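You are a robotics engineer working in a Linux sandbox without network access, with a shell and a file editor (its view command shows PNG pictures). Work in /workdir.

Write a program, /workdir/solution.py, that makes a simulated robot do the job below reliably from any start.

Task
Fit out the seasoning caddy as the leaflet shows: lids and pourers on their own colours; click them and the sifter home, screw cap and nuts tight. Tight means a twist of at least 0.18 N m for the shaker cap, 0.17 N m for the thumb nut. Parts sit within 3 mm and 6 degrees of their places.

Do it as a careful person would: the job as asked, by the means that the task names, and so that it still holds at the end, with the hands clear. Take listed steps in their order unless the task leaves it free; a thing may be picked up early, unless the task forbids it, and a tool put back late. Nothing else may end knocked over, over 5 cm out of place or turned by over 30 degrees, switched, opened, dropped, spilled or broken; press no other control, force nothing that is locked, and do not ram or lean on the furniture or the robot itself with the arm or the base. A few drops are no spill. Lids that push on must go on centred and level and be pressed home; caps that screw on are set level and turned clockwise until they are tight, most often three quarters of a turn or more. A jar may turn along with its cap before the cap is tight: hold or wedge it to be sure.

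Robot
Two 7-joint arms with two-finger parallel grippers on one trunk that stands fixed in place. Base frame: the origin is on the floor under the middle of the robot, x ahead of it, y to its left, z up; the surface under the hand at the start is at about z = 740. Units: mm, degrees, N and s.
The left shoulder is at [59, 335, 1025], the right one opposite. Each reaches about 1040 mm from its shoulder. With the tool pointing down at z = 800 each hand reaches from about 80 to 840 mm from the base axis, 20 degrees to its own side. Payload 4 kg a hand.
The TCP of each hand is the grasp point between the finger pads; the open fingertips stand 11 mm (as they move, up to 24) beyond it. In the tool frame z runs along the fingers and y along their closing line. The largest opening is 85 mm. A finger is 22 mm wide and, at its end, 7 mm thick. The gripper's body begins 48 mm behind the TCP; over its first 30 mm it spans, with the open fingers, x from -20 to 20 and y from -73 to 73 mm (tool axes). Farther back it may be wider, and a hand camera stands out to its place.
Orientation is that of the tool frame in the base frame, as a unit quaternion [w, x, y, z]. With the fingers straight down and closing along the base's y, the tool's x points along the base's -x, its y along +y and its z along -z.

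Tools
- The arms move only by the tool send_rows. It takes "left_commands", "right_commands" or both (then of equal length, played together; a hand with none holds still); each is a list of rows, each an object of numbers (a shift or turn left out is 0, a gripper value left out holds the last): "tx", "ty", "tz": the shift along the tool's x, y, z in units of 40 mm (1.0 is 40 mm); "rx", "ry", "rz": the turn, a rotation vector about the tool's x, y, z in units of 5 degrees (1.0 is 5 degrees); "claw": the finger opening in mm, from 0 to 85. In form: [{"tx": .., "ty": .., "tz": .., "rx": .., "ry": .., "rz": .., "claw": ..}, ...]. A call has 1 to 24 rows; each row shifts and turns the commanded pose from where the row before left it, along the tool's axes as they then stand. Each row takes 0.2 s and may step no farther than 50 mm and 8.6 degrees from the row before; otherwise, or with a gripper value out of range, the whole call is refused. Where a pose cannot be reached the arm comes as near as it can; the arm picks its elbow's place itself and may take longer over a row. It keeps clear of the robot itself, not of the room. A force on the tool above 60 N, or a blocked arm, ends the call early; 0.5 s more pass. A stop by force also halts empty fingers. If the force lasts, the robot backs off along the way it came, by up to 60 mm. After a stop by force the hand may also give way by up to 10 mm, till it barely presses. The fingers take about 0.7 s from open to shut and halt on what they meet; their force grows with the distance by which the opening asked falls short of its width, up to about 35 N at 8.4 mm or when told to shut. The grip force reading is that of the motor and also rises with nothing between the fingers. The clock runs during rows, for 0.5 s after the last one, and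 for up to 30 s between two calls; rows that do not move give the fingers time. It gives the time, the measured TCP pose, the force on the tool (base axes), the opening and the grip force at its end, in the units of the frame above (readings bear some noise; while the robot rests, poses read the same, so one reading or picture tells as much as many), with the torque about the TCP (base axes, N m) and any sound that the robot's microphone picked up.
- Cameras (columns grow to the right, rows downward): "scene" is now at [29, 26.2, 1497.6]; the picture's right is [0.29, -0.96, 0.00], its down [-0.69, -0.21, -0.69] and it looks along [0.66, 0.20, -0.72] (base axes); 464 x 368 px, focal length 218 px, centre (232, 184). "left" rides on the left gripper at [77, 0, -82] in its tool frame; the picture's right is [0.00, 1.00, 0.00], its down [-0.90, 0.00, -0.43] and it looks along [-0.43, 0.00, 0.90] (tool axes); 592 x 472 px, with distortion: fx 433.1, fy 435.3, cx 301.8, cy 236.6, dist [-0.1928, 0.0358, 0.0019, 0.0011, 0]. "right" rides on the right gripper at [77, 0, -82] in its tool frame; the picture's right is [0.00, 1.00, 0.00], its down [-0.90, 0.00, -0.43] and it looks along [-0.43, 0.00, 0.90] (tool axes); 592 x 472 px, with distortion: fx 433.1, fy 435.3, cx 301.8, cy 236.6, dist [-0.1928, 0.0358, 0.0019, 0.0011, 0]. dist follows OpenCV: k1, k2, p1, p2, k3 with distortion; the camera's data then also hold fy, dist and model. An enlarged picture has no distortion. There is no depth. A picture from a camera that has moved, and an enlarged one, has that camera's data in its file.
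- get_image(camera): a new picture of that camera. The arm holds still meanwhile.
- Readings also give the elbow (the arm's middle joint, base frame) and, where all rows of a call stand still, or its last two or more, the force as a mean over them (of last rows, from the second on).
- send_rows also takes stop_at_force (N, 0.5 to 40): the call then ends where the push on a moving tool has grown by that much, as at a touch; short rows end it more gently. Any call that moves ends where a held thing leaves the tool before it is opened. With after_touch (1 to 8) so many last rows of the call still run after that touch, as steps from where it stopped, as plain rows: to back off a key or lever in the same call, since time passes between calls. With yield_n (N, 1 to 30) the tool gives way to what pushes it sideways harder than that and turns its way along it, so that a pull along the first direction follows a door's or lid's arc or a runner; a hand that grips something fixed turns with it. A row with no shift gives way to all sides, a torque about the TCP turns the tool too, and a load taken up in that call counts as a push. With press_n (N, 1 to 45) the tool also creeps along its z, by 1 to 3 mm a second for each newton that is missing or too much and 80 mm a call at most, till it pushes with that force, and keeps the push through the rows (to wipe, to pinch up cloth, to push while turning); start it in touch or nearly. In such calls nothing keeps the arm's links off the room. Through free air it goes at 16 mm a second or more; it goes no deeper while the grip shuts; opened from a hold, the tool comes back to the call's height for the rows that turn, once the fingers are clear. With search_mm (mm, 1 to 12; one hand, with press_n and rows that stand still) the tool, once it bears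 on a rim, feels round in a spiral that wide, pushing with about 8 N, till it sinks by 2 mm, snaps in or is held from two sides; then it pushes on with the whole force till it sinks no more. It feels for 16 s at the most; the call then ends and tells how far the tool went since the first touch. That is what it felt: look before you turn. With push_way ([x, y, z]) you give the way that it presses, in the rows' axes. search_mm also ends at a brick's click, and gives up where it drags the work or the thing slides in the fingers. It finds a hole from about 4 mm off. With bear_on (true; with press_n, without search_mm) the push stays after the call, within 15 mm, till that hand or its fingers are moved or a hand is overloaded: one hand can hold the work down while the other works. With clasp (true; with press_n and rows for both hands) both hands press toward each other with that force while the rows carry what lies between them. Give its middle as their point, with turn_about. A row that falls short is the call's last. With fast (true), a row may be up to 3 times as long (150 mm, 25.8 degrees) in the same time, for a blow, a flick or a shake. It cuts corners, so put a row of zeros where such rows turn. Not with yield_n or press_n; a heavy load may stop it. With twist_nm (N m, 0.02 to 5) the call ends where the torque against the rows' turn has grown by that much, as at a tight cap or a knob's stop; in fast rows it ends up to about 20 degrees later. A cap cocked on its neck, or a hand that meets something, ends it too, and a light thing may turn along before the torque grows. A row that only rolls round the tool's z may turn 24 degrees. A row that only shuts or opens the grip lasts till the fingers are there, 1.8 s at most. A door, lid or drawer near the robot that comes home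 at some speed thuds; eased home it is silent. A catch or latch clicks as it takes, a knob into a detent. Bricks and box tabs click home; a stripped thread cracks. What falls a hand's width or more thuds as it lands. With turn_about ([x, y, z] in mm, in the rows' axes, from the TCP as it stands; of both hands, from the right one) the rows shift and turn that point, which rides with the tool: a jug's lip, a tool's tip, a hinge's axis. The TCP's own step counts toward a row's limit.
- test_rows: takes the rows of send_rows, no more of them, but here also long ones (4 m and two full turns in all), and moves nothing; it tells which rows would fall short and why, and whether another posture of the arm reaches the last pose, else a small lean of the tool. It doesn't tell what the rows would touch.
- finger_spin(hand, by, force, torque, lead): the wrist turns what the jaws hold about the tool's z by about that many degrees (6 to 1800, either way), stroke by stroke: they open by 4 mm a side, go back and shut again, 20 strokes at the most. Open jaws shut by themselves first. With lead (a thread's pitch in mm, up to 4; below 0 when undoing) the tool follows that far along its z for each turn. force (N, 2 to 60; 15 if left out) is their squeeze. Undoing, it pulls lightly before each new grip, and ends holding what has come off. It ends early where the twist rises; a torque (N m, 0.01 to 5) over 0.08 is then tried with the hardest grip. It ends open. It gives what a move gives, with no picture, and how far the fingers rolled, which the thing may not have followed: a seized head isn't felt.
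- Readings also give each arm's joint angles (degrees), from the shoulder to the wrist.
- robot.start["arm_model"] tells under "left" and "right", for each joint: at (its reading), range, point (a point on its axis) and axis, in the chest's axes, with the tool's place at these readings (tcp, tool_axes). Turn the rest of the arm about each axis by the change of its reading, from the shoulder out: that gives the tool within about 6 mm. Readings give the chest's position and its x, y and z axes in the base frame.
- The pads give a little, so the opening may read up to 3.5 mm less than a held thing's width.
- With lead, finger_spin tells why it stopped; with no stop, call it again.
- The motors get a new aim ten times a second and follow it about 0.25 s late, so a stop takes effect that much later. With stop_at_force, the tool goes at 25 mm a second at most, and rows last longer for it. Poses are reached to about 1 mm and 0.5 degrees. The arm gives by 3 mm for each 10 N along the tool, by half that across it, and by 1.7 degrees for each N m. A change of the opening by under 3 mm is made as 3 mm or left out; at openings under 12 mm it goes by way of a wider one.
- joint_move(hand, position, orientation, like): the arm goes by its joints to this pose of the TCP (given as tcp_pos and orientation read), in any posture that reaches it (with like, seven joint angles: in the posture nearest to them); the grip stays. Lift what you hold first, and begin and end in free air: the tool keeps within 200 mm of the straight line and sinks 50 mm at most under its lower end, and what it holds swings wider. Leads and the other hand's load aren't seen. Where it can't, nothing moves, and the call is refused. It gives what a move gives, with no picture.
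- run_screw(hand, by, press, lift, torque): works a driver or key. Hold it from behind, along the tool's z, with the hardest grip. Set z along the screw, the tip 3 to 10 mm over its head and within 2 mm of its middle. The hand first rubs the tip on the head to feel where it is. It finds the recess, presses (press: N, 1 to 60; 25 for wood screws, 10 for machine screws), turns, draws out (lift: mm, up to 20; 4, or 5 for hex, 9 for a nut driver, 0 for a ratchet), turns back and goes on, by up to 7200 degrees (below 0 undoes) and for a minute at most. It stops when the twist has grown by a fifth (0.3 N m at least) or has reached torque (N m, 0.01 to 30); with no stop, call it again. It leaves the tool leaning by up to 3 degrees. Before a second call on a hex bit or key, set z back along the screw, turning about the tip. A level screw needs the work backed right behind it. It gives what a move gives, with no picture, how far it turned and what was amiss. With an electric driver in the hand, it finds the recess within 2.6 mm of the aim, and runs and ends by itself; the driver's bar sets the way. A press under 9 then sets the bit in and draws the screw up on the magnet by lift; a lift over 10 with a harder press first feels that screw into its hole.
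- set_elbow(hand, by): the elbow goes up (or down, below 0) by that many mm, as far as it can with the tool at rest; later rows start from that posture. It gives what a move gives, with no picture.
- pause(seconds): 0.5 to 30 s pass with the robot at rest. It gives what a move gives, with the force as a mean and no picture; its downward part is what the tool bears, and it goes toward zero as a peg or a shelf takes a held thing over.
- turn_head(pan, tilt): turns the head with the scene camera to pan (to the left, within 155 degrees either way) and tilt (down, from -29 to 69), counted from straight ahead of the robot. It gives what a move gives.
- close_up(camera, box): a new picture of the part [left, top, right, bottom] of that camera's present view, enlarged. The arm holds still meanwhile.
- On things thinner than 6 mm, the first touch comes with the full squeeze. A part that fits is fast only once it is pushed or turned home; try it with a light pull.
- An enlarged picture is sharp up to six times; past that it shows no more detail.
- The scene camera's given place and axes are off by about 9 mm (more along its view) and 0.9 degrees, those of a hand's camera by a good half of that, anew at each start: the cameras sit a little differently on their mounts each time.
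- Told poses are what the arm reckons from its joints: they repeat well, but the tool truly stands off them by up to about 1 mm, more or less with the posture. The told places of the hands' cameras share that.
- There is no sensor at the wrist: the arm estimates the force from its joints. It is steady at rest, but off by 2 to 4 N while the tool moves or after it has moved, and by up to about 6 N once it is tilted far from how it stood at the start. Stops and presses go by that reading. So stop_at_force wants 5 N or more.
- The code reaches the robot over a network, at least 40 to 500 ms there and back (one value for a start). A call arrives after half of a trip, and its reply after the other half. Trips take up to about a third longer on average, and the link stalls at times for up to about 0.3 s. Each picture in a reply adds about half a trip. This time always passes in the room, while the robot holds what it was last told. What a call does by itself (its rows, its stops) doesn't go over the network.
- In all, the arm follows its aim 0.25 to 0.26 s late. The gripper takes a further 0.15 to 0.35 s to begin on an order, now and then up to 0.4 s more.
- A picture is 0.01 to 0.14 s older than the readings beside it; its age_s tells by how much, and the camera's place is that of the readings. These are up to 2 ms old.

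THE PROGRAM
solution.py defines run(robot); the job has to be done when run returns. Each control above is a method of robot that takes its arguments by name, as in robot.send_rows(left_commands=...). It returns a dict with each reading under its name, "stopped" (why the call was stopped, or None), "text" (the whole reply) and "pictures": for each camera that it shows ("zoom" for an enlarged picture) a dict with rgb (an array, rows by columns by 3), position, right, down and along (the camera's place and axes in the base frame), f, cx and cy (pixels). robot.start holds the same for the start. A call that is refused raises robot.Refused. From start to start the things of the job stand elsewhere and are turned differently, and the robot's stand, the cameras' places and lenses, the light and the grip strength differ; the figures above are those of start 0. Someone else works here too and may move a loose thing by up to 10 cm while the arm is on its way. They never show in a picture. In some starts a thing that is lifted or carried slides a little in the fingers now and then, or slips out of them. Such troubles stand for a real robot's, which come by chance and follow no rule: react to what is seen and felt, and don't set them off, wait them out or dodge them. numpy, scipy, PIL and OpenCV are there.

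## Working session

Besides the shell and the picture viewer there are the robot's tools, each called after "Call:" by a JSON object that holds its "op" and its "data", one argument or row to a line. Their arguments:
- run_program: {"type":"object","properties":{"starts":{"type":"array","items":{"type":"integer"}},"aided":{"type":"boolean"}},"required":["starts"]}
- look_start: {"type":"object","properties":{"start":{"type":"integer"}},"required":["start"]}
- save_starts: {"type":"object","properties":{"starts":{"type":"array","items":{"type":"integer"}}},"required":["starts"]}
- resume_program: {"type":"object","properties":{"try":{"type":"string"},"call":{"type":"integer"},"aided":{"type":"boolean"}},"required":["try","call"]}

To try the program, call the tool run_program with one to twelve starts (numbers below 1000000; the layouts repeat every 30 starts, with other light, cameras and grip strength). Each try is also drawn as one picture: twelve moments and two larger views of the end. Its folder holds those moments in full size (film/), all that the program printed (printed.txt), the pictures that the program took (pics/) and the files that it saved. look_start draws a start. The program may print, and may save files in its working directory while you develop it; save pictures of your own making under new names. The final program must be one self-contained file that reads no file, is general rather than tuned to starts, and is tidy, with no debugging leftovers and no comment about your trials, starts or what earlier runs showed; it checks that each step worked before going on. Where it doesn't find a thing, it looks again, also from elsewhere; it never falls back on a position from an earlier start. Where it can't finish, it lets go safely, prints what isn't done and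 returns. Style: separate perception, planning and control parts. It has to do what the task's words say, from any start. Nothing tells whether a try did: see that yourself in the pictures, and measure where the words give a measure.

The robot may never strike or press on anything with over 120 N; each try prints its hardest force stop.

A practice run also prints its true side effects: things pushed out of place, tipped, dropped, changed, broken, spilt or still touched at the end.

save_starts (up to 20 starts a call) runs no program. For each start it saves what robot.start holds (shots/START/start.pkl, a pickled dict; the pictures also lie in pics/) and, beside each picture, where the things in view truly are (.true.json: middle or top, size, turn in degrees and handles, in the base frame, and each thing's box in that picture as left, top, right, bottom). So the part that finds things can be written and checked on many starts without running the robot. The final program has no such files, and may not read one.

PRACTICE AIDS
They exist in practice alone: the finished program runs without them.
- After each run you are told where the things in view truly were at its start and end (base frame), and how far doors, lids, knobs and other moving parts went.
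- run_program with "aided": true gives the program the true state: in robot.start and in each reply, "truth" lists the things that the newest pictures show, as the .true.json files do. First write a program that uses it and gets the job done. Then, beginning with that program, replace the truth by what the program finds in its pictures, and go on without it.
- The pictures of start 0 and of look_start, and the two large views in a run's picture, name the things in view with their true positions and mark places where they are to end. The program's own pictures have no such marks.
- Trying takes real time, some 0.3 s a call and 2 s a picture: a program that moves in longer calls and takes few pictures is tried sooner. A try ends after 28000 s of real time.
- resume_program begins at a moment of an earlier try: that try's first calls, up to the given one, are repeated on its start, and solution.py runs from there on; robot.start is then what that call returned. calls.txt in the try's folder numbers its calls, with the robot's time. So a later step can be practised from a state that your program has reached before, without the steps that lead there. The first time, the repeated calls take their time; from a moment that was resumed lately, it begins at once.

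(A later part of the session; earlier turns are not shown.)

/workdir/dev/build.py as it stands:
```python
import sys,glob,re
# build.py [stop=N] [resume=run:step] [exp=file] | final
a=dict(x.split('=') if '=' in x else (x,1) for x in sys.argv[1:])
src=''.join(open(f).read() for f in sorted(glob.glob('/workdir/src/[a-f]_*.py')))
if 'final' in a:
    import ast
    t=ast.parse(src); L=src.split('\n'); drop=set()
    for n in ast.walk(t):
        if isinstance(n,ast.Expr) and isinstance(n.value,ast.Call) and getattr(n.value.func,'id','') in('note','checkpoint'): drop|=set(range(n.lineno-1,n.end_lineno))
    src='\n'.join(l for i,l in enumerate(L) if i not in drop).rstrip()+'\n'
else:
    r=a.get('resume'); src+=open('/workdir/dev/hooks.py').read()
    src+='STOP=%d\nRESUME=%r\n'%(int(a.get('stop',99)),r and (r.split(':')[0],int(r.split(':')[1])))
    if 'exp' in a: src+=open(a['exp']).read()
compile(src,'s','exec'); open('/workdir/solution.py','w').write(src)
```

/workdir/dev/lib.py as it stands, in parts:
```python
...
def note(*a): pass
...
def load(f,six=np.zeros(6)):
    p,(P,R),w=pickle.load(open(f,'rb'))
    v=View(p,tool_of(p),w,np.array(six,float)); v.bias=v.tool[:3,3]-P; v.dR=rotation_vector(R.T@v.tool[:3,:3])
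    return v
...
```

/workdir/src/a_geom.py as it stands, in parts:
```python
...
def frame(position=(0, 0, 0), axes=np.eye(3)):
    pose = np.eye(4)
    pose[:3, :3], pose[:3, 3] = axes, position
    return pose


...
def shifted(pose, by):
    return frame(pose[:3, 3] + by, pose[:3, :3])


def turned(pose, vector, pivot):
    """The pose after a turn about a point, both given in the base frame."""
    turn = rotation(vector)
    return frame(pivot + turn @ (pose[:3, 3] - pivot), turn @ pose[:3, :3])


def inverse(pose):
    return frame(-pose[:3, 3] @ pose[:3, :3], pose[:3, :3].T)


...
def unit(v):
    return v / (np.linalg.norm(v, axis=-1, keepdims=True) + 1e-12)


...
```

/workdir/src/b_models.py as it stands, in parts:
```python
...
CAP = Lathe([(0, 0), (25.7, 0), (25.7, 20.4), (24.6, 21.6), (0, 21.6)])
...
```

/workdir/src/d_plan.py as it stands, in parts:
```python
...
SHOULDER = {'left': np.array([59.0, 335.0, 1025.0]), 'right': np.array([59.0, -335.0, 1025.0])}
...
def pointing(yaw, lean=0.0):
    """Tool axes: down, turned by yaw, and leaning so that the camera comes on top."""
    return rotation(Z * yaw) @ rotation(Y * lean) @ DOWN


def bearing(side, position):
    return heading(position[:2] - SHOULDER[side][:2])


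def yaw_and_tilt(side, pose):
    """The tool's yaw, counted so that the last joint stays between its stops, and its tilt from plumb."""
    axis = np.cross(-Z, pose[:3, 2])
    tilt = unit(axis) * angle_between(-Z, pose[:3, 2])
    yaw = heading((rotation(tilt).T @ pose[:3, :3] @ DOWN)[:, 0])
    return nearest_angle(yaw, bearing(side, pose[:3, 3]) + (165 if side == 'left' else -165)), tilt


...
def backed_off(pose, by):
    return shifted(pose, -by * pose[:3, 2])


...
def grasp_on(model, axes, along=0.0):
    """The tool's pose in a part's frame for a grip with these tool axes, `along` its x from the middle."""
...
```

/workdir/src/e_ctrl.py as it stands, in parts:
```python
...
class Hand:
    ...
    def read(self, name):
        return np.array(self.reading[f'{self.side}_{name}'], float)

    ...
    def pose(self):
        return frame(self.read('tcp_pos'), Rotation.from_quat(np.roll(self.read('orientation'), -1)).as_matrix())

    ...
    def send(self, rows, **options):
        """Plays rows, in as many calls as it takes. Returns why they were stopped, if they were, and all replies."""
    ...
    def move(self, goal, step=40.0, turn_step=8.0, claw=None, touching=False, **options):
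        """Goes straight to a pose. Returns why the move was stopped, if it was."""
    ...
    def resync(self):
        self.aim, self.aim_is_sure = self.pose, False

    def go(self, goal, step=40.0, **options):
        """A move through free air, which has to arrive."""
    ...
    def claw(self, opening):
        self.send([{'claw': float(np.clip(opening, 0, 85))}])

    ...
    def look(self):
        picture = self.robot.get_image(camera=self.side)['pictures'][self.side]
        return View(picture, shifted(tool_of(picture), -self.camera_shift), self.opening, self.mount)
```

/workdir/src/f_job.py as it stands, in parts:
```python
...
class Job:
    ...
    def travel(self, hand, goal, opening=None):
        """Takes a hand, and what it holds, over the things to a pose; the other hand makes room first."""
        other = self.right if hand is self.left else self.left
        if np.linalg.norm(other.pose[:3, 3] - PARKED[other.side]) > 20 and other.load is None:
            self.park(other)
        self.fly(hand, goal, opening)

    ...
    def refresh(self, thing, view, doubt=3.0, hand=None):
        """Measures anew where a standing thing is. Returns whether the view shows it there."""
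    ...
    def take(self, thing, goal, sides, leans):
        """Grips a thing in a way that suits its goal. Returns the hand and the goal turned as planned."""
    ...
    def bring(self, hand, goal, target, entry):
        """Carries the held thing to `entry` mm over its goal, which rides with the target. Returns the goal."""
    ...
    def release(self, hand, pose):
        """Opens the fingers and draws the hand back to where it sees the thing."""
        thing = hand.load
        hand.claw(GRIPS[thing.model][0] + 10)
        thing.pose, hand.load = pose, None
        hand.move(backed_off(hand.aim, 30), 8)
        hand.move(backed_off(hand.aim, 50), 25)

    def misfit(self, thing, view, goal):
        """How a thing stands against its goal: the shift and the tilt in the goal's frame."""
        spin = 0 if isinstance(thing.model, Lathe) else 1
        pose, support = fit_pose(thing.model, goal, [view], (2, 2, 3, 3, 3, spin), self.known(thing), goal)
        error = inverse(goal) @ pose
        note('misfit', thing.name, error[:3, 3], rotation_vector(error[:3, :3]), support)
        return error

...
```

```bash
cd /workdir; tail -22 runs/011_start1/log.txt | cut -c1-260; ls runs | tail -5; ls runs/011_start1; cat dev/lib.py dev/show.py
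```

```text
[240 p67 358s] miss [ 0.66  0.56 -0.1 ] [ 0.2  -0.31 -0.17]
[243 p68 360s] in hand support 0.65
[243 p68 360s] slide [-0.63 -0.08  0.4 ] [-0.02 -0.7   0.  ]
[243 p68 360s] miss [ 0.47 -0.47  0.45] [-0.29 -0.14  0.34]
[246 p69 362s] in hand support 0.66
[246 p69 362s] slide [-0.44 -0.08  0.23] [-0.01 -0.5   0.  ]
[246 p69 362s] miss [-0.71  0.12  0.25] [-0.09  0.33 -0.17]
[249 p69 365s] near [ 0.54 -0.37  3.19] [ 0.12  0.28 -0.12] [ 0.  -0.5  2.6] [ 0.13  0.13 -0.03]
[250 p69 366s] ff 4 [ 0.24 -0.17  2.99] [ 0.04 -0.18 -0.12] [ 0.3 -1.1  7.4] [ 0.08  0.16 -0.05]
[251 p69 368s] ff 8 [ 0.04 -0.17  2.89] [-0.11 -0.38 -0.12] [-0.4 -0.6 12.5] [ 0.08  0.07 -0.11]
[252 p69 369s] ff 12 [-0.26  0.03  2.69] [-0.17 -0.72 -0.1 ] [-1.1 -0.7 17.2] [ 0.06  0.05 -0.11]
[253 p69 370s]   <send_rows> None | heard: snap
[253 p69 370s] ff 16 [-0.26  0.03  1.79] [-0.41 -0.79 -0.23] [-0.4 -1.3 20.3] [ 0.03  0.18 -0.17]
[254 p69 371s] ff 20 [-0.26 -0.07  1.69] [-0.45 -1.02 -0.12] [-0.5 -1.  26. ] [-0.03  0.17 -0.18]
[255 p69 373s]   <send_rows> None | heard: pop
[255 p69 373s] back [0.14 0.13 2.09] [-0.25  0.11 -0.12] [ 0.4 -1.5  4.3] [-0.01  0.26 -0.15]
[256 p69 374s]   <send_rows> None | heard: snap
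[258 p69 377s] released [-0.06  0.23 80.89] [0.2  0.03 0.24] [-1.7  0.2 -1. ] [-0.06 -0.17 -0.28]
[259 p70 377s] misfit sifter [0.05 0.36 1.79] [-0.08  0.15  0.  ] 0.74
[259 p70 377s] refresh shaker [-0.68  0.37  0.  ] 0.00 0.74
[259 p70 377s] =========== step 9 cap call 259 real 377
[259 p70 377s] END real 377
007_start9
008_start1
009_start1
010_start1
011_start1
calls.txt
cp6.pkl
cp7.pkl
cp8.pkl
cp9.pkl
film
film.png
log.txt
pics
printed.txt
solution.py
v
import glob,pickle,time,sys,os
def note(*a): pass
exec(''.join(open(f).read() for f in sorted(glob.glob('/workdir/src/[a-e]_*.py'))))
np.set_printoptions(suppress=True,precision=2,linewidth=170)
def load(f,six=np.zeros(6)):
    p,(P,R),w=pickle.load(open(f,'rb'))
    v=View(p,tool_of(p),w,np.array(six,float)); v.bias=v.tool[:3,3]-P; v.dR=rotation_vector(R.T@v.tool[:3,:3])
    return v
def overlay(v,items,others=()):
    im=v.rgb[...,::-1].copy()
    for model,pose in items:
        P,_=visible_contour(v,model,pose,others)
        for u in v.project(P): cv2.circle(im,tuple(np.round(u*16).astype(int)),9,(255,255,0),-1,cv2.LINE_AA,4)
    return im
def sheet(ims,out,cols=3,scale=1):
    ims=[cv2.resize(i,(int(592*scale),int(472*scale)),interpolation=cv2.INTER_AREA) for i in ims]
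    while len(ims)%cols: ims.append(np.zeros_like(ims[0]))
    cv2.imwrite(out,np.vstack([np.hstack(ims[i:i+cols]) for i in range(0,len(ims),cols)]))
MODELS=[TRAY,HANDLE,LONG_DIVIDER,SHORT_DIVIDER,SHORT_DIVIDER,CRUET,CRUET,SHAKER,POURER,POURER,SIFTER,CAP,POT,POT,POT,LID,LID,LID,NUT,NUT]
COLS='walnut walnut bamboo bamboo bamboo black green red black green dotted red blue pink yellow blue pink yellow brass brass'.split()
def rec(run,n):
    d=pickle.load(open(f'/workdir/runs/{run}/v/{n:03d}.pkl','rb')); rgb=cv2.imread(f'/workdir/runs/{run}/v/{n:03d}.png')[...,::-1].copy()
    v=View(dict(rgb=rgb,f=d['focal'][0],fy=d['focal'][1],cx=d['centre'][0]+.5,cy=d['centre'][1]+.5,dist=d['lens']),d['tool'],d['opening'],d['mount'])
    v.things=[Thing(str(i),m,c) for i,(m,c) in enumerate(zip(MODELS,COLS))]
    for t,p in zip(v.things,d['poses']): t.pose=p
    v.load=d['load']; v.grip=d['grip']
    if v.load is not None: v.things[v.load].pose=v.tool@v.grip
    return v
exec(open('/workdir/dev/lib.py').read())
# show.py run [raw] [cols=3] [scale=1] n...
run=sys.argv[1]; o=dict(a.split('=') for a in sys.argv[2:] if '=' in a); ims=[]
for n in [int(a) for a in sys.argv[2:] if a.isdigit()]:
    v=rec(run,n); im=v.rgb[...,::-1].copy(); ts=[t for t in v.things if t.pose is not None]
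    if 'raw' not in sys.argv:
        for t in ts:
            P,_=visible_contour(v,t.model,t.pose,[x for x in ts if x is not t])
            for u in v.project(P): cv2.circle(im,tuple(np.round(u*16).astype(int)),8,(255,255,0) if v.load is None or t is not v.things[v.load] else (255,0,255),-1,cv2.LINE_AA,4)
    cv2.putText(im,str(n),(4,20),0,0.7,(0,0,255),2); ims.append(im)
sheet(ims,'/workdir/tmp/a.png',int(o.get('cols',3)),float(o.get('scale',1)))
```

View /workdir/start0/pics/000_scene.png

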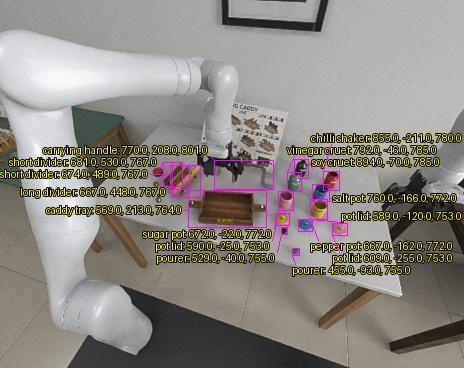

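```bash
cd /workdir; cat > dev/x2.py <<'EOF'
def exp(self, robot):
    cap, shaker = self.cap, self.back_row[2]
    hand, goal = self.take(cap, frame(shaker.position + Z * 67), ['left', 'right'], range(0, 45, 5))
    goal = self.bring(hand, goal, shaker, 23)
    at = goal @ inverse(hand.grip)
    def st(tag): note(tag, hand.pose[:3, 3] - at[:3, 3], yaw_and_tilt(hand.side, hand.pose)[0], hand.read('force'), hand.read('moment'))
    for h in (18, 15, 12, 9, 6, 4, 2, 0, -2):
        hand.move(shifted(at, Z * h), 2, touching=True); st('lower %d' % h)
        if hand.read('force')[2] > 5: break
    rest = hand.pose @ hand.grip
    rest = frame((*goal[:2, 3], rest[2, 3]))
    self.release(hand, rest)
    view = hand.look(); self.misfit(cap, view, rest)
    hand = self.left
    at = frame(rest[:3, 3]) @ grasp_on(CAP, pointing(bearing('left', rest[:3, 3]) + 305))
    self.travel(hand, backed_off(at, 60), 66)
    view = hand.look(); self.misfit(cap, view, rest)
    hand.go(at, 8); hand.claw(0); st('gripped')
    note('MARK call', _n[0]); pickle.dump((at, hand.aim), open('mark.pkl', 'wb'))
    inward = -unit((at[:3, 3] - SHOULDER['left']) * (1, 1, 0))
    hand.move(shifted(at, -Z * 4 + inward * 1), 2, touching=True); st('push')
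    for k in range(12):
        hand.move(turned(shifted(hand.aim, -Z * 0.23), -Z * 24, hand.aim[:3, 3]), 2, 8, touching=True); st('turn %d' % (24 * k + 24))
        if k % 3 == 2: hand.look()
    hand.claw(62); hand.resync(); hand.move(backed_off(hand.aim, 70), 10)
    view = hand.look(); self.misfit(cap, view, goal); self.refresh(shaker, view)
EXPERIMENT = exp
EOF
python3 dev/build.py resume=011_start1:9 exp=dev/x2.py
```

```text
(no output)
```

Call:
{"op": "resume_program", "data": {
  "try": "011_start1",
  "call": 259
}}

```text
start 1: the program ran to its end; ended at 438 s after 56 calls; force stops 0; side effects: none; picture: runs/012_start1/film.png
truly, at the start (base frame, mm): caddy tray middle [605.0, 224.0, 764.0], turned -87.0 degrees; long divider middle [609.0, 454.0, 767.0], turned 6.0 degrees; short divider middle [605.0, 496.0, 767.0], turned 6.0 degrees; short divider middle [600.0, 538.0, 767.0], turned 6.0 degrees; salt pot middle [671.0, -210.0, 772.0], turned -89.0 degrees; sugar pot middle [677.0, -32.0, 772.0], turned -86.0 degrees; pepper pot middle [689.0, -115.0, 772.0], turned -81.0 degrees; soy cruet middle [789.0, -134.0, 785.0], turned -116.0 degrees; vinegar cruet middle [767.0, -37.0, 785.0], turned -86.0 degrees; chilli shaker middle [773.0, -253.0, 780.0], turned -84.0 degrees; carrying handle middle [793.0, 184.0, 801.0], turned -84.0 degrees; pot lid middle [607.0, -109.0, 753.0], turned -85.0 degrees; pot lid middle [588.0, -223.0, 753.0], turned -90.0 degrees; pot lid middle [589.0, -11.0, 753.0], turned -105.0 degrees; pourer middle [448.0, 60.0, 755.0], turned -99.0 degrees; pourer middle [523.0, 0.0, 755.0], turned -71.0 degrees
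truly, at the end (base frame, mm): caddy tray middle [610.0, 220.0, 764.0], turned -87.0 degrees; long divider middle [610.0, 220.0, 767.0], turned -87.0 degrees; short divider middle [609.0, 256.0, 767.0], turned 4.0 degrees; short divider middle [613.0, 184.0, 767.0], turned 3.0 degrees; salt pot middle [671.0, -210.0, 772.0], turned -89.0 degrees; sugar pot middle [677.0, -32.0, 772.0], turned -86.0 degrees; pepper pot middle [689.0, -115.0, 772.0], turned -81.0 degrees; soy cruet middle [645.0, 294.0, 791.0], turned -126.0 degrees; vinegar cruet middle [649.0, 221.0, 791.0], turned -96.0 degrees; chilli shaker middle [649.0, 148.0, 786.0], turned -73.0 degrees; carrying handle middle [793.0, 184.0, 801.0], turned -84.0 degrees; pot lid middle [607.0, -109.0, 753.0], turned -85.0 degrees; pot lid middle [588.0, -223.0, 753.0], turned -90.0 degrees; pot lid middle [589.0, -11.0, 753.0], turned -105.0 degrees; pourer middle [645.0, 294.0, 843.0], turned -58.0 degrees; pourer middle [649.0, 221.0, 843.0], turned -41.0 degrees
```

```bash
cd /workdir; cat runs/012_start1/log.txt | cut -c1-200; python3 dev/show.py 012_start1 raw scale=0.7 73 75 77 78 80 83 2>&1 | tail -1
```

```text
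[259 p70 377s] plan cap left [779.81 476.66 767.5 ] 190.00 [ 1.74 -9.85  0.  ]
[261 p71 379s] found cap 0.56 [781.26 475.46 740.  ] 0.00
[265 p71 385s] grip 51.50 36.3
[266 p72 385s] refresh cap [-0.07 -0.18  0.  ] 0.00 0.69
[266 p72 385s] in hand support 0.74
[266 p72 385s] held [-4.33  0.05 28.35] seen [ 0.59 -0.03 -0.39] [0.01 0.8  0.  ]
[270 p73 391s] in hand support 0.76
[270 p73 391s] slide [-0.03  0.03 -0.05] [-0.01 -0.12  0.  ]
[270 p73 391s] refresh shaker [-0.2  -0.72  0.  ] 0.00 0.77
[273 p74 394s] in hand support 0.70
[273 p74 394s] slide [ 0.06 -0.01 -0.3 ] [ 0.01 -0.21 -0.  ]
[273 p74 394s] miss [0.   0.57 0.09] [ 0.08 -0.09 -0.13]
[276 p75 396s] in hand support 0.71
[276 p75 396s] slide [ 0.12  0.   -0.34] [-0.01 -0.16  0.  ]
[276 p75 396s] miss [ 1.07 -0.51  0.32] [ 0.04 -0.07 -0.14]
[279 p76 397s] in hand support 0.69
[279 p76 397s] slide [-0.01  0.   -0.25] [ 0.01 -0.28 -0.  ]
[279 p76 397s] miss [-0.42  0.73 -0.05] [ 0.03 -0.05 -0.15]
[282 p76 401s] lower 18 [-0.1  -0.25 17.73] 150.11 [-0.4 -1.1  0.4] [0.25 0.09 0.06]
[283 p76 402s] lower 15 [-0.7  -0.55 15.53] 150.11 [-0.6 -0.9  1.2] [ 0.11  0.   -0.09]
[284 p76 403s] lower 12 [-0.5   0.05 11.53] 150.11 [ 0.6 -1.1  0.6] [0.08 0.16 0.  ]
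[285 p76 404s] lower 9 [-0.5  -0.35  9.23] 150.11 [-1.  -0.6  0.8] [ 0.   -0.15  0.02]
[286 p76 405s] lower 6 [-0.5  -0.65  7.53] 150.11 [-0.5 -0.6  3.1] [ 0.1   0.11 -0.16]
[287 p76 406s] lower 4 [-0.4  -0.75  7.43] 150.11 [-1.1 -0.4  6.1] [ 0.15  0.16 -0.15]
[291 p77 410s] misfit cap [ 0.03 -0.14  0.02] [ 1.55 -0.96  0.  ] 0.72
[293 p78 414s] misfit cap [ 0.17 -0.43  0.18] [ 1.  -0.3  0. ] 0.63
[295 p78 418s] gripped [-0.62 -0.6  -0.14] 287.57 [0.1 0.1 1.7] [-0.03  0.26 -0.07]
[295 p78 418s] MARK call 295
[296 p78 419s] push [-0.52 -0.5  -0.24] 287.57 [-0.9 -0.6  7.4] [-0.02  0.36 -0.05]
[297 p78 420s] turn 24 [-0.52 -0.3  -0.44] 263.84 [-1.  -0.9  6. ] [ 0.07  0.35 -0.12]
[298 p78 422s] turn 48 [-0.82 -0.3  -0.54] 239.59 [0.3 0.4 4.9] [-0.02  0.33 -0.06]
[299 p78 423s] turn 72 [-0.72 -0.4  -0.84] 215.75 [-1.3 -0.8  6.2] [0.17 0.13 0.04]
[301 p79 424s] turn 96 [-0.82 -0.3  -0.84] 191.59 [-1.1 -0.1  6.2] [-0.08  0.4  -0.04]
[302 p79 425s] turn 120 [-0.92 -0.4  -1.04] 167.71 [-2.  -1.1  6.1] [0.04 0.17 0.1 ]
[303 p79 426s] turn 144 [-0.92 -0.4  -1.24] 143.75 [-0.5 -0.6  6.3] [ 0.06  0.38 -0.02]
[305 p80 428s] turn 168 [-0.82 -0.3  -1.34] 119.59 [-0.8 -1.   6.8] [ 0.03  0.25 -0.2 ]
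[306 p80 429s] turn 192 [-0.62 -0.6  -1.44] 95.59 [-1.3 -1.2  6.4] [ 0.16  0.16 -0.1 ]
[307 p80 430s] turn 216 [-1.02 -0.4  -1.64] 71.77 [ 0.  -0.4  6.5] [0.04 0.17 0.03]
[309 p81 432s] turn 240 [-0.42 -0.7  -1.84] 47.80 [-0.1 -0.7  6.3] [0.07 0.28 0.02]
[310 p81 433s] turn 264 [-0.22 -0.9  -2.24] 23.90 [-1.4 -0.5  7.6] [ 0.09  0.19 -0.04]
[311 p81 434s] turn 288 [-0.12 -1.   -2.44] -0.11 [-1.9 -0.6  7. ] [ 0.15  0.06 -0.02]
[315 p83 438s] misfit cap [ 0.53 -0.79  5.25] [-0.42  0.29  0.  ] 0.65
[315 p83 438s] refresh shaker [ 0.2  -0.97  0.  ] 0.00 0.78
[315 p83 438s] END real 229
```

View /workdir/tmp/a.png

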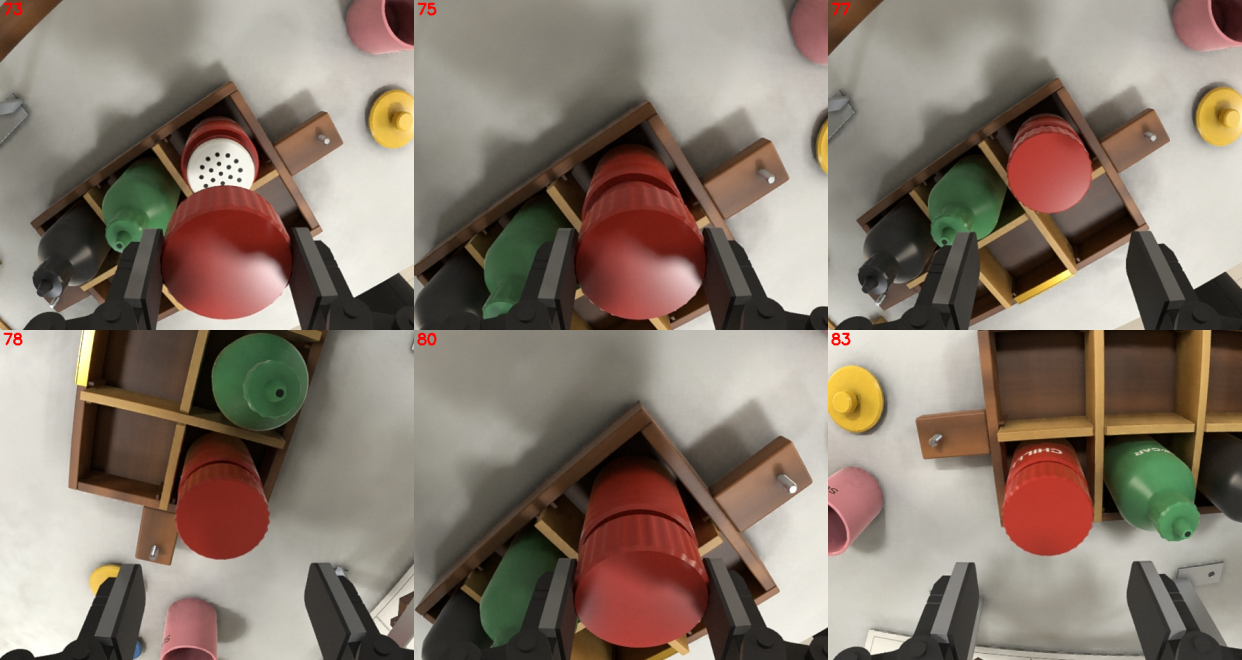

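```bash
cd /workdir; tail -5 runs/012_start1/calls.txt | cut -c1-300; cat runs/012_start1/printed.txt | head; ls runs/012_start1
```

```text
311 434.0 s send_rows
312 434.0 s get_image
313 435.9 s send_rows
314 437.9 s send_rows
315 438.0 s get_image
calls.txt
film
film.png
log.txt
mark.pkl
pics
printed.txt
solution.py
v
```

```bash
cd /workdir; ls; ls tmp | head -50; ls runs | head -30; ls shots/0 shots/0/pics 2>/dev/null; python3 -c "
import json;d=json.load(open('shots/0/pics/000_scene.true.json'));print(json.dumps(d)[:2500])"
```

```text
dev
pics
runs
shots
solution.py
src
start0
tmp
a.png
b.png
cal.pkl
calL.json
calR.json
p_cap.png
p_cruet.png
p_lid.png
p_nut.png
p_pot.png
p_pour.png
p_shaker.png
p_sift.png
s1.png
s10.png
s11.png
s12.png
s2.png
s3.png
s4.png
s5.png
s6.png
s7.png
s8.png
s9.png
002_start1
003_start0
004_start0
005_start0
006_start0
007_start1
007_start10
007_start11
007_start12
007_start2
007_start3
007_start4
007_start5
007_start6
007_start7
007_start8
007_start9
008_start1
009_start1
010_start1
011_start1
012_start1
shots/0:
pics
start.pkl

shots/0/pics:
000_left.json
000_left.png
000_left.true.json
000_right.json
000_right.png
000_right.true.json
000_scene.json
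000_scene.png
000_scene.true.json
{"time_s": 0.0, "things": [{"name": "caddy tray", "centre": [569.0, 213.0, 764.0], "size": [332.0, 158.0, 48.0], "yaw": -77.0, "tilt": 0, "foot_top_z": [740.0, 788.0], "box": [188, 190, 266, 227]}, {"name": "long divider", "centre": [667.0, 448.0, 767.0], "size": [209.0, 6.0, 42.0], "yaw": -10.0, "tilt": 0, "foot_top_z": [746.0, 788.0], "box": [172, 165, 200, 197]}, {"name": "short divider", "centre": [674.0, 489.0, 767.0], "size": [139.0, 6.0, 42.0], "yaw": -10.0, "tilt": 0, "foot_top_z": [746.0, 788.0], "box": [170, 165, 189, 189]}, {"name": "short divider", "centre": [681.0, 530.0, 767.0], "size": [139.0, 6.0, 42.0], "yaw": -10.0, "tilt": 0, "foot_top_z": [746.0, 788.0], "box": [163, 162, 182, 186]}, {"name": "salt pot", "centre": [760.0, -166.0, 772.0], "size": [56.0, 56.0, 64.0], "yaw": -76.0, "tilt": 0, "foot_top_z": [740.0, 804.0], "box": [312, 184, 329, 201]}, {"name": "sugar pot", "centre": [672.0, -22.0, 772.0], "size": [56.0, 56.0, 64.0], "yaw": -107.0, "tilt": 0, "foot_top_z": [740.0, 804.0], "box": [278, 191, 293, 210]}, {"name": "pepper pot", "centre": [667.0, -162.0, 772.0], "size": [56.0, 56.0, 64.0], "yaw": -92.0, "tilt": 0, "foot_top_z": [740.0, 804.0], "box": [310, 199, 327, 219]}, {"name": "soy cruet", "centre": [894.0, -70.0, 785.0], "size": [54.0, 54.0, 90.0], "yaw": -65.0, "tilt": 0, "foot_top_z": [740.0, 830.0], "box": [294, 159, 308, 178]}, {"name": "vinegar cruet", "centre": [792.0, -46.0, 785.0], "size": [54.0, 54.0, 90.0], "yaw": -69.0, "tilt": 0, "foot_top_z": [740.0, 830.0], "box": [287, 172, 301, 191]}, {"name": "chilli shaker", "centre": [855.0, -211.0, 780.0], "size": [54.0, 54.0, 80.0], "yaw": -56.0, "tilt": 0, "foot_top_z": [740.0, 820.0], "box": [323, 171, 339, 190]}, {"name": "carrying handle", "centre":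 [770.0, 208.0, 801.0], "size": [326.0, 28.0, 123.0], "yaw": -92.0, "tilt": 0, "foot_top_z": [740.0, 863.0], "box": [214, 160, 273, 189]}, {"name": "pot lid", "centre": [589.0, -120.0, 753.0], "size": [56.0, 56.0, 26.0], "yaw": -82.0, "tilt": 0, "foot_top_z": [740.0, 765.0], "box": [298, 219, 312, 231]}, {"name": "pot lid", "centre": [609.0, -255.0, 753.0], "size": [56.0, 56.0, 26.0], "yaw": -69.0, "tilt": 0, "foot_top_z": [740.0, 765.0], "box": [332, 223, 347, 235]}, {"name": "pot lid", "centre": [590.0, -25.0, 753.0], "size": [56.0, 56.0, 26.0], "yaw": -85.0, "tilt": 0, "foot_top_z": [740.0, 765.0], "box": [276, 213, 289, 225]}, {"name": "pourer", "centre": [529.0, -40.0, 755.0], "size": [26.0, 26.0, 30.0], "yaw": -84.
```

```bash
cd /workdir; ls runs/002_start1/pics runs/003_start0/pics | head -70; ls pics | head
```

```text
runs/002_start1/pics:
000_left.json
000_left.png
000_right.json
000_right.png
000_scene.json
000_scene.png

runs/003_start0/pics:
000_left.json
000_left.png
000_right.json
000_right.png
000_scene.json
000_scene.png
002_scene.json
002_scene.png
003_zoom.json
003_zoom.png
004_left.json
004_left.png
006_left.json
006_left.png
007_zoom.json
007_zoom.png
008_zoom.json
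008_zoom.png
009_zoom.json
009_zoom.png
010_zoom.json
010_zoom.png
```

```bash
cd /workdir; python3 -c "
import cv2,numpy as np
ims=[cv2.resize(cv2.imread('runs/003_start0/pics/%03d_zoom.png'%i),(740,590)) for i in (7,8,9,10)]
cv2.imwrite('tmp/a.png',np.vstack([np.hstack(ims[:2]),np.hstack(ims[2:])]))"
```

```text
(no output)
```

View /workdir/tmp/a.png

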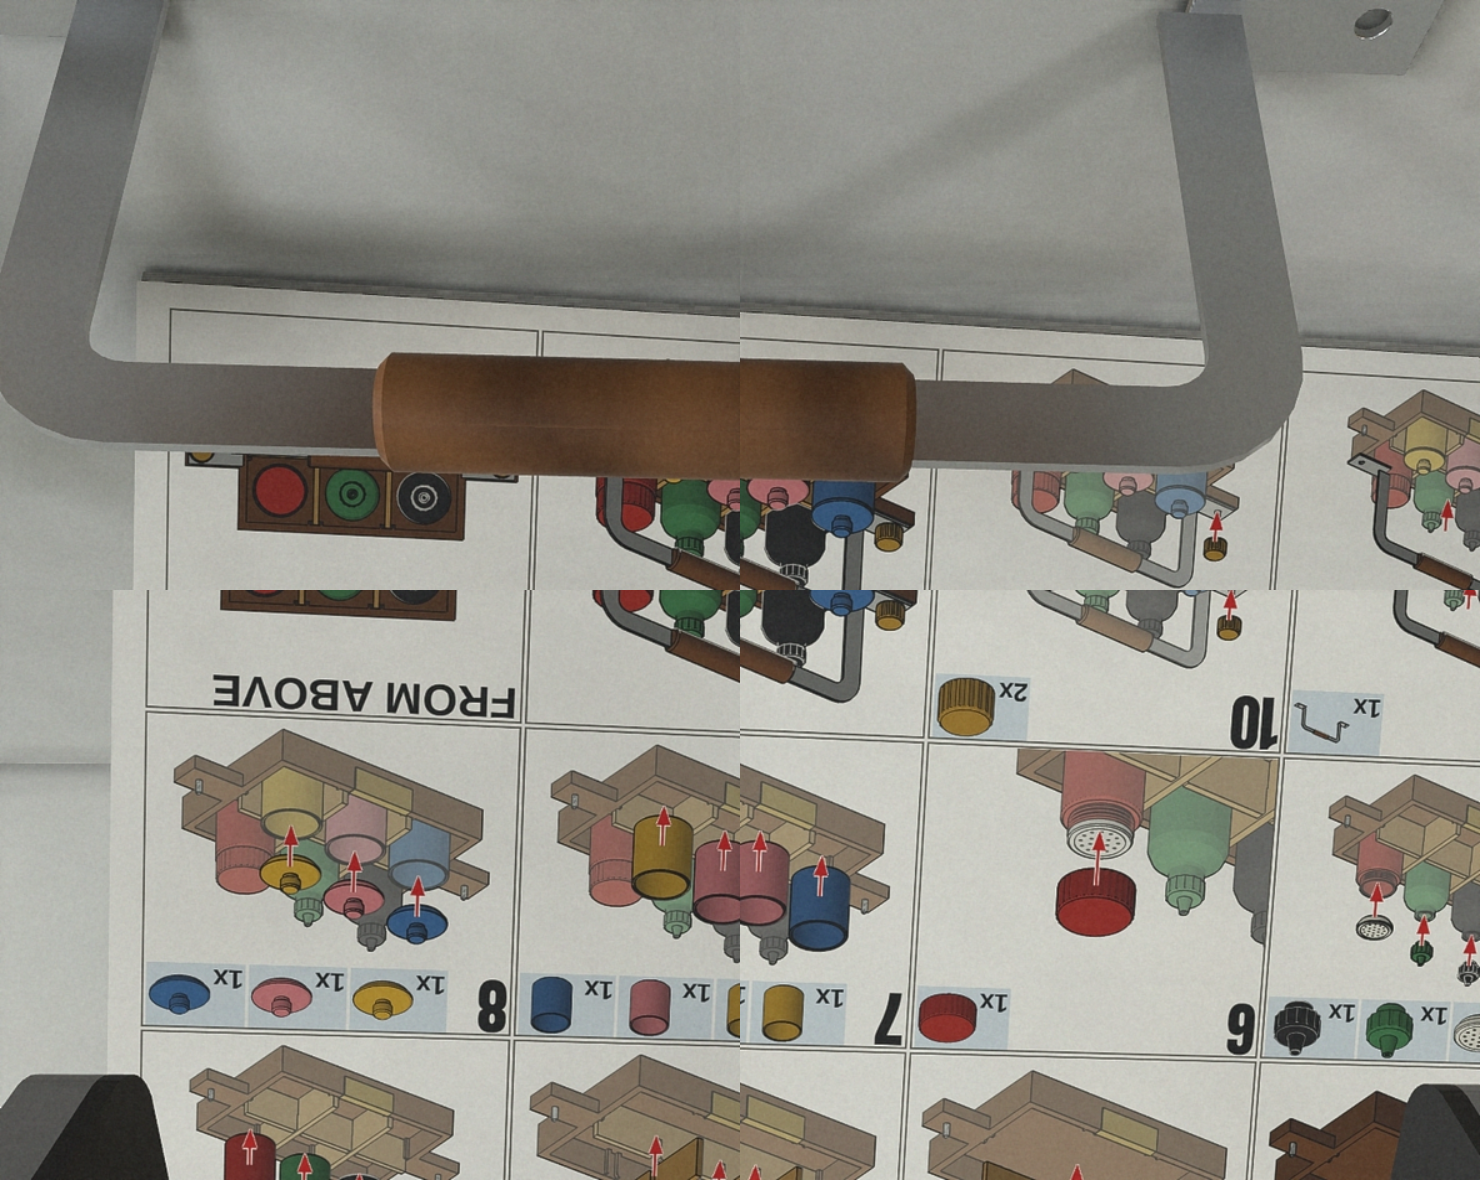

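```bash
cd /workdir; cat > dev/x2.py <<'EOF'
def exp(self, robot):
    cap, shaker = self.cap, self.back_row[2]; _n[0] = 315
    hand = self.left; hand.resync()
    at0, _ = pickle.load(open('/workdir/runs/012_start1/mark.pkl', 'rb'))
    at = shifted(at0, -Z * 2.3)
    def st(tag): note(tag, hand.pose[:3, 3] - at[:3, 3], yaw_and_tilt(hand.side, hand.pose)[0], hand.read('force'), hand.read('moment'))
    hand.go(backed_off(at, 60)); 
    for tw in (0.04, 0.08, 0.12, 0.2):
        s = hand.move(turned(hand.aim, -Z * 140, hand.aim[:3, 3]), 2, 8, touching=True, twist_nm=tw); st('air %s %s' % (tw, s))
        hand.go(backed_off(at, 60))
    hand.look()
    hand.go(at, 8); hand.claw(0); st('gripped')
    note('MARK call', _n[0]); pickle.dump((at, hand.aim), open('mark.pkl', 'wb'))
    inward = -unit((at[:3, 3] - SHOULDER['left']) * (1, 1, 0))
    hand.move(shifted(at, -Z * 4 + inward * 1), 2, touching=True); st('push')
    for k in range(12):
        hand.move(turned(shifted(hand.aim, -Z * 0.2), -Z * 24, hand.aim[:3, 3]), 2, 8, touching=True); hand.send([{'tz': 0.0}] * 3); st('turn %d' % (24 * k + 24))
    hand.look()
    hand.claw(62); hand.resync(); hand.move(backed_off(hand.aim, 70), 10)
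    view = hand.look(); self.misfit(cap, view, frame(shaker.position + Z * 67)); self.refresh(shaker, view)
EXPERIMENT = exp
EOF
python3 dev/build.py resume=011_start1:9 exp=dev/x2.py
```

```text
(no output)
```

Call:
{"op": "resume_program", "data": {
  "try": "012_start1",
  "call": 315
}}

```text
start 1: the program ran to its end; ended at 505 s after 42 calls; force stops 0; side effects: none; picture: runs/013_start1/film.png
truly, at the start (base frame, mm): caddy tray middle [605.0, 224.0, 764.0], turned -87.0 degrees; long divider middle [609.0, 454.0, 767.0], turned 6.0 degrees; short divider middle [605.0, 496.0, 767.0], turned 6.0 degrees; short divider middle [600.0, 538.0, 767.0], turned 6.0 degrees; salt pot middle [671.0, -210.0, 772.0], turned -89.0 degrees; sugar pot middle [677.0, -32.0, 772.0], turned -86.0 degrees; pepper pot middle [689.0, -115.0, 772.0], turned -81.0 degrees; soy cruet middle [789.0, -134.0, 785.0], turned -116.0 degrees; vinegar cruet middle [767.0, -37.0, 785.0], turned -86.0 degrees; chilli shaker middle [773.0, -253.0, 780.0], turned -84.0 degrees; carrying handle middle [793.0, 184.0, 801.0], turned -84.0 degrees; pot lid middle [607.0, -109.0, 753.0], turned -85.0 degrees; pot lid middle [588.0, -223.0, 753.0], turned -90.0 degrees; pot lid middle [589.0, -11.0, 753.0], turned -105.0 degrees; pourer middle [448.0, 60.0, 755.0], turned -99.0 degrees; pourer middle [523.0, 0.0, 755.0], turned -71.0 degrees
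truly, at the end (base frame, mm): caddy tray middle [610.0, 220.0, 764.0], turned -87.0 degrees; long divider middle [610.0, 220.0, 767.0], turned -87.0 degrees; short divider middle [609.0, 256.0, 767.0], turned 4.0 degrees; short divider middle [613.0, 184.0, 767.0], turned 3.0 degrees; salt pot middle [671.0, -210.0, 772.0], turned -89.0 degrees; sugar pot middle [677.0, -32.0, 772.0], turned -86.0 degrees; pepper pot middle [689.0, -115.0, 772.0], turned -81.0 degrees; soy cruet middle [645.0, 295.0, 791.0], turned -126.0 degrees; vinegar cruet middle [649.0, 221.0, 791.0], turned -96.0 degrees; chilli shaker middle [650.0, 149.0, 786.0], turned -100.0 degrees; carrying handle middle [793.0, 184.0, 801.0], turned -84.0 degrees; pot lid middle [607.0, -109.0, 753.0], turned -85.0 degrees; pot lid middle [588.0, -223.0, 753.0], turned -90.0 degrees; pot lid middle [589.0, -11.0, 753.0], turned -105.0 degrees; pourer middle [645.0, 295.0, 843.0], turned -58.0 degrees; pourer middle [649.0, 221.0, 843.0], turned -41.0 degrees
```

```bash
cd /workdir; cat runs/013_start1/log.txt | cut -c1-260
```

```text
[318 p70 447s]   <send_rows> stopped in row 2 (left hand): the torque grew by the amount asked; the commanded pose is now the measured one | stopped in row 2 (left hand): the torque grew by the amount asked; the commanded pose is now the measured one
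[318 p70 447s] air 0.04 stopped in row 2 (left hand): the torque grew by the amount asked; the commanded pose is now the measured one [-1.52 -0.4  60.36] 285.11 [-0.2  0.3  0.3] [ 0.07  0.22 -0.25]
[320 p70 452s] air 0.08 None [-0.02  0.4  59.56] 147.23 [-0.6 -0.3  1.1] [-0.05  0.25 -0.05]
[322 p70 461s] air 0.12 None [-0.02  0.1  60.26] 147.23 [-1.4 -0.2  0.6] [-0.08  0.06 -0.05]
[324 p70 466s]   <send_rows> stopped in row 4 (left hand): the torque grew by the amount asked; the commanded pose is now the measured one | stopped in row 4 (left hand): the torque grew by the amount asked; the commanded pose is now the measured one
[324 p70 466s] air 0.2 stopped in row 4 (left hand): the torque grew by the amount asked; the commanded pose is now the measured one [-0.22 -0.1  58.96] 272.75 [0.9 0.2 1. ] [-0.09  0.15 -0.05]
[328 p71 471s] gripped [0.08 0.1  0.96] 287.41 [-0.2 -0.9  0.8] [ 0.13  0.14 -0.2 ]
[328 p71 471s] MARK call 328
[329 p71 472s] push [-0.02  0.1   0.86] 287.41 [-0.3 -0.4  6.5] [ 0.13  0.25 -0.21]
[331 p71 475s] turn 24 [-0.22 -0.5   0.66] 263.35 [-1.3  0.   6.4] [ 0.1   0.17 -0.15]
[333 p71 477s] turn 48 [ 0.08 -0.4   0.66] 239.18 [-1.2  0.   5.5] [ 0.11  0.13 -0.16]
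[335 p71 480s] turn 72 [-0.02 -0.6   0.36] 215.38 [-0.5 -0.8  6.3] [ 0.07  0.31 -0.05]
[337 p71 482s] turn 96 [-0.02 -0.3   0.56] 191.25 [-0.5  0.   6.8] [-0.1   0.11 -0.06]
[339 p71 484s] turn 120 [ 0.08 -0.7   0.36] 167.26 [0.3 0.2 7. ] [-0.14  0.1  -0.15]
[341 p71 487s] turn 144 [-0.32 -1.4   0.06] 143.17 [ 0.4 -1.   7.5] [0.09 0.26 0.08]
[343 p71 489s] turn 168 [-0.32 -1.7  -0.14] 119.23 [-0.7 -0.2  7.1] [-0.31  0.3  -0.22]
[345 p71 492s] turn 192 [-0.32 -1.9  -0.34] 95.43 [-1.2 -0.5  6.8] [-0.15  0.23 -0.11]
[347 p71 494s] turn 216 [-0.72 -1.4  -0.44] 71.04 [-1.2 -1.5  6.9] [ 0.22  0.22 -0.06]
[349 p71 496s] turn 240 [-1.02 -0.7  -0.74] 47.54 [-0.8 -1.1  8.3] [0.14 0.33 0.09]
[351 p71 499s] turn 264 [-0.82 -0.5  -1.04] 23.43 [-2.6 -0.5  7.5] [0.25 0.14 0.02]
[353 p71 501s] turn 288 [-0.52 -0.3  -1.24] -0.69 [-2.  -0.8  8.5] [0.25 0.17 0.06]
[357 p73 505s] misfit cap [ 0.62 -0.99  2.78] [-0.34  0.31  0.  ] 0.60
[357 p73 505s] refresh shaker [ 0.55 -0.84  0.  ] 0.00 0.56
[357 p73 505s] END real 203
```

```bash
cd /workdir; cat > dev/x2.py <<'EOF'
def exp(self, robot):
    cap, shaker = self.cap, self.back_row[2]; _n[0] = 357
    hand = self.left; hand.resync()
    at0, _ = pickle.load(open('/workdir/runs/013_start1/mark.pkl', 'rb'))
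    at = shifted(at0, -Z * 1.0)
    def st(tag): note(tag, hand.pose[:3, 3] - at[:3, 3], yaw_and_tilt(hand.side, hand.pose)[0], hand.read('force'), hand.read('moment'))
    def tr():
        r = robot.get_image(camera='left'); t = r.get('truth'); t = t.get('things', t) if isinstance(t, dict) else t
        note([(x['name'], x.get('centre'), x.get('yaw'), {k: v for k, v in x.items() if k not in ('name', 'centre', 'yaw', 'box', 'size', 'tilt', 'foot_top_z')}) for x in t if 'shaker' in x['name']])
    hand.go(backed_off(at, 60)); tr()
    hand.go(at, 8); hand.claw(0); st('gripped')
    inward = -unit((at[:3, 3] - SHOULDER['left']) * (1, 1, 0))
    turn = 0
    for d in (4, 12, 20, 28):
        base = shifted(at, -Z * d + inward * 0.27 * d)
        hand.move(turned(base, -Z * turn, base[:3, 3]), 2, touching=True); st('push %d' % d)
        ms = []
        for k in range(11):
            turn += 6
            hand.move(turned(base, -Z * turn, base[:3, 3]), 2, 8, touching=True)
            ms.append((hand.read('moment')[2], yaw_and_tilt(hand.side, hand.pose)[0] - yaw_and_tilt(hand.side, hand.aim)[0]))
        note(np.array(ms).T, np.mean(ms[2:], axis=0)); st('end'); tr()
    hand.move(turned(at, -Z * turn, at[:3, 3]), 2, touching=True); st('unload')
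    hand.claw(62); hand.resync(); hand.move(backed_off(hand.aim, 70), 10); tr()
    view = hand.look(); self.misfit(cap, view, frame(shaker.position + Z * 67)); self.refresh(shaker, view)
EXPERIMENT = exp
EOF
python3 dev/build.py resume=011_start1:9 exp=dev/x2.py
```

```text
(no output)
```

Call:
{"op": "resume_program", "data": {
  "try": "013_start1",
  "call": 357,
  "aided": true
}}

```text
start 1: the program ran to its end; ended at 566 s after 62 calls; force stops 0; side effects: none; picture: runs/014_start1/film.png
truly, at the start (base frame, mm): caddy tray middle [605.0, 224.0, 764.0], turned -87.0 degrees; long divider middle [609.0, 454.0, 767.0], turned 6.0 degrees; short divider middle [605.0, 496.0, 767.0], turned 6.0 degrees; short divider middle [600.0, 538.0, 767.0], turned 6.0 degrees; salt pot middle [671.0, -210.0, 772.0], turned -89.0 degrees; sugar pot middle [677.0, -32.0, 772.0], turned -86.0 degrees; pepper pot middle [689.0, -115.0, 772.0], turned -81.0 degrees; soy cruet middle [789.0, -134.0, 785.0], turned -116.0 degrees; vinegar cruet middle [767.0, -37.0, 785.0], turned -86.0 degrees; chilli shaker middle [773.0, -253.0, 780.0], turned -84.0 degrees; carrying handle middle [793.0, 184.0, 801.0], turned -84.0 degrees; pot lid middle [607.0, -109.0, 753.0], turned -85.0 degrees; pot lid middle [588.0, -223.0, 753.0], turned -90.0 degrees; pot lid middle [589.0, -11.0, 753.0], turned -105.0 degrees; pourer middle [448.0, 60.0, 755.0], turned -99.0 degrees; pourer middle [523.0, 0.0, 755.0], turned -71.0 degrees
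truly, at the end (base frame, mm): caddy tray middle [610.0, 220.0, 764.0], turned -87.0 degrees; long divider middle [611.0, 220.0, 767.0], turned -87.0 degrees; short divider middle [609.0, 256.0, 767.0], turned 4.0 degrees; short divider middle [613.0, 184.0, 767.0], turned 3.0 degrees; salt pot middle [671.0, -210.0, 772.0], turned -89.0 degrees; sugar pot middle [677.0, -32.0, 772.0], turned -86.0 degrees; pepper pot middle [689.0, -115.0, 772.0], turned -81.0 degrees; soy cruet middle [645.0, 295.0, 791.0], turned -126.0 degrees; vinegar cruet middle [649.0, 221.0, 791.0], turned -96.0 degrees; chilli shaker middle [649.0, 149.0, 786.0], turned 169.0 degrees; carrying handle middle [793.0, 184.0, 801.0], turned -84.0 degrees; pot lid middle [607.0, -109.0, 753.0], turned -85.0 degrees; pot lid middle [588.0, -223.0, 753.0], turned -90.0 degrees; pot lid middle [589.0, -11.0, 753.0], turned -105.0 degrees; pourer middle [645.0, 295.0, 843.0], turned -58.0 degrees; pourer middle [649.0, 221.0, 843.0], turned -41.0 degrees
```

```bash
cd /workdir; cat runs/014_start1/log.txt | cut -c1-300
```

```text
[360 p70 514s] [('chilli shaker', [650.0, 149.0, 786.0], -100.0, {}), ('shaker cap', [650.0, 149.0, 827.0], 16.0, {})]
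[362 p70 518s] gripped [ 0.58 -0.   -0.24] 287.41 [-0.1 -0.3  0.6] [0.12 0.23 0.1 ]
[363 p70 518s] push 4 [ 0.38  0.1  -0.24] 287.41 [ 0.  -0.8  5.7] [0.13 0.32 0.11]
[374 p70 527s] [[ 0.03 -0.01 -0.08 -0.02  0.02 -0.01 -0.01  0.03  0.    0.1  -0.14]
 [-0.16  0.07 -0.33  0.07 -0.03  0.01  0.06 -0.11  0.15  0.1  -0.07]] [-0.01 -0.02]
[374 p70 527s] end [-0.22 -0.4  -0.54] 221.37 [-1.1 -0.5  3.9] [-0.02  0.33 -0.14]
[375 p70 527s] [('chilli shaker', [649.0, 148.0, 786.0], -125.0, {}), ('shaker cap', [649.0, 148.0, 826.0], -50.0, {})]
[376 p70 529s] push 12 [-0.22 -0.2  -0.74] 221.47 [-0.9 -0.2 13.8] [ 0.03  0.48 -0.1 ]
[387 p70 538s] [[ 0.02  0.   -0.12 -0.01 -0.13  0.01 -0.1  -0.06 -0.03 -0.03 -0.18]
 [-0.17 -0.26  0.1   0.05 -0.19 -0.05 -0.13 -0.21 -0.07  0.14 -0.15]] [-0.07 -0.06]
[387 p70 538s] end [ 0.08 -0.4  -1.24] 155.29 [-1.9 -0.1 14.1] [-0.22  0.39 -0.18]
[388 p70 538s] [('chilli shaker', [650.0, 149.0, 786.0], -126.0, {}), ('shaker cap', [650.0, 148.0, 826.0], -116.0, {})]
[389 p70 540s] push 20 [-0.02 -0.1  -1.74] 155.40 [ 0.5 -0.5 21.8] [-0.1   0.28 -0.11]
[400 p70 548s] [[-0.04  0.08 -0.05 -0.06  0.07 -0.02 -0.11 -0.12  0.06 -0.02  0.01]
 [-0.29  0.2  -0.    0.04  0.04 -0.11 -0.19 -0.2  -0.16 -0.01  0.4 ]] [-0.03 -0.02]
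[400 p70 548s] end [ 0.08  0.1  -4.04] 89.84 [-1.2 -1.3 22.2] [-0.03  0.16  0.01]
[401 p70 548s] [('chilli shaker', [650.0, 149.0, 786.0], -128.0, {}), ('shaker cap', [650.0, 149.0, 825.0], 178.0, {})]
[402 p70 550s] push 28 [-0.42  0.2  -8.64] 89.68 [ 2.  -0.1 24.2] [ 0.04  0.35 -0.03]
[413 p70 559s] [[ 0.09 -0.03  0.1   0.16 -0.05  0.12  0.15  0.07  0.13 -0.01 -0.01]
 [ 0.23  0.06  0.33  0.38  0.15  0.3   0.2   0.03  0.45  0.35  0.21]] [0.07 0.27]
[413 p70 559s] end [-2.82 -0.6  -9.54] 23.65 [-2.6 -0.4 25.8] [ 0.23  0.16 -0.01]
[414 p70 559s] [('chilli shaker', [647.0, 148.0, 786.0], 169.0, {}), ('shaker cap', [647.0, 148.0, 825.0], 112.0, {})]
[415 p70 562s] unload [ 0.38 -0.    0.86] 23.43 [-0.7  0.4  0.1] [ 0.01  0.16 -0.11]
[418 p70 566s] [('chilli shaker', [649.0, 149.0, 786.0], 169.0, {})]
[419 p71 566s] misfit cap [-0.35 -0.53  1.74] [0.12 0.65 0.  ] 0.55
[419 p71 566s] refresh shaker [-0.22 -0.55  0.  ] 0.00 0.50
[419 p71 566s] END real 204
```

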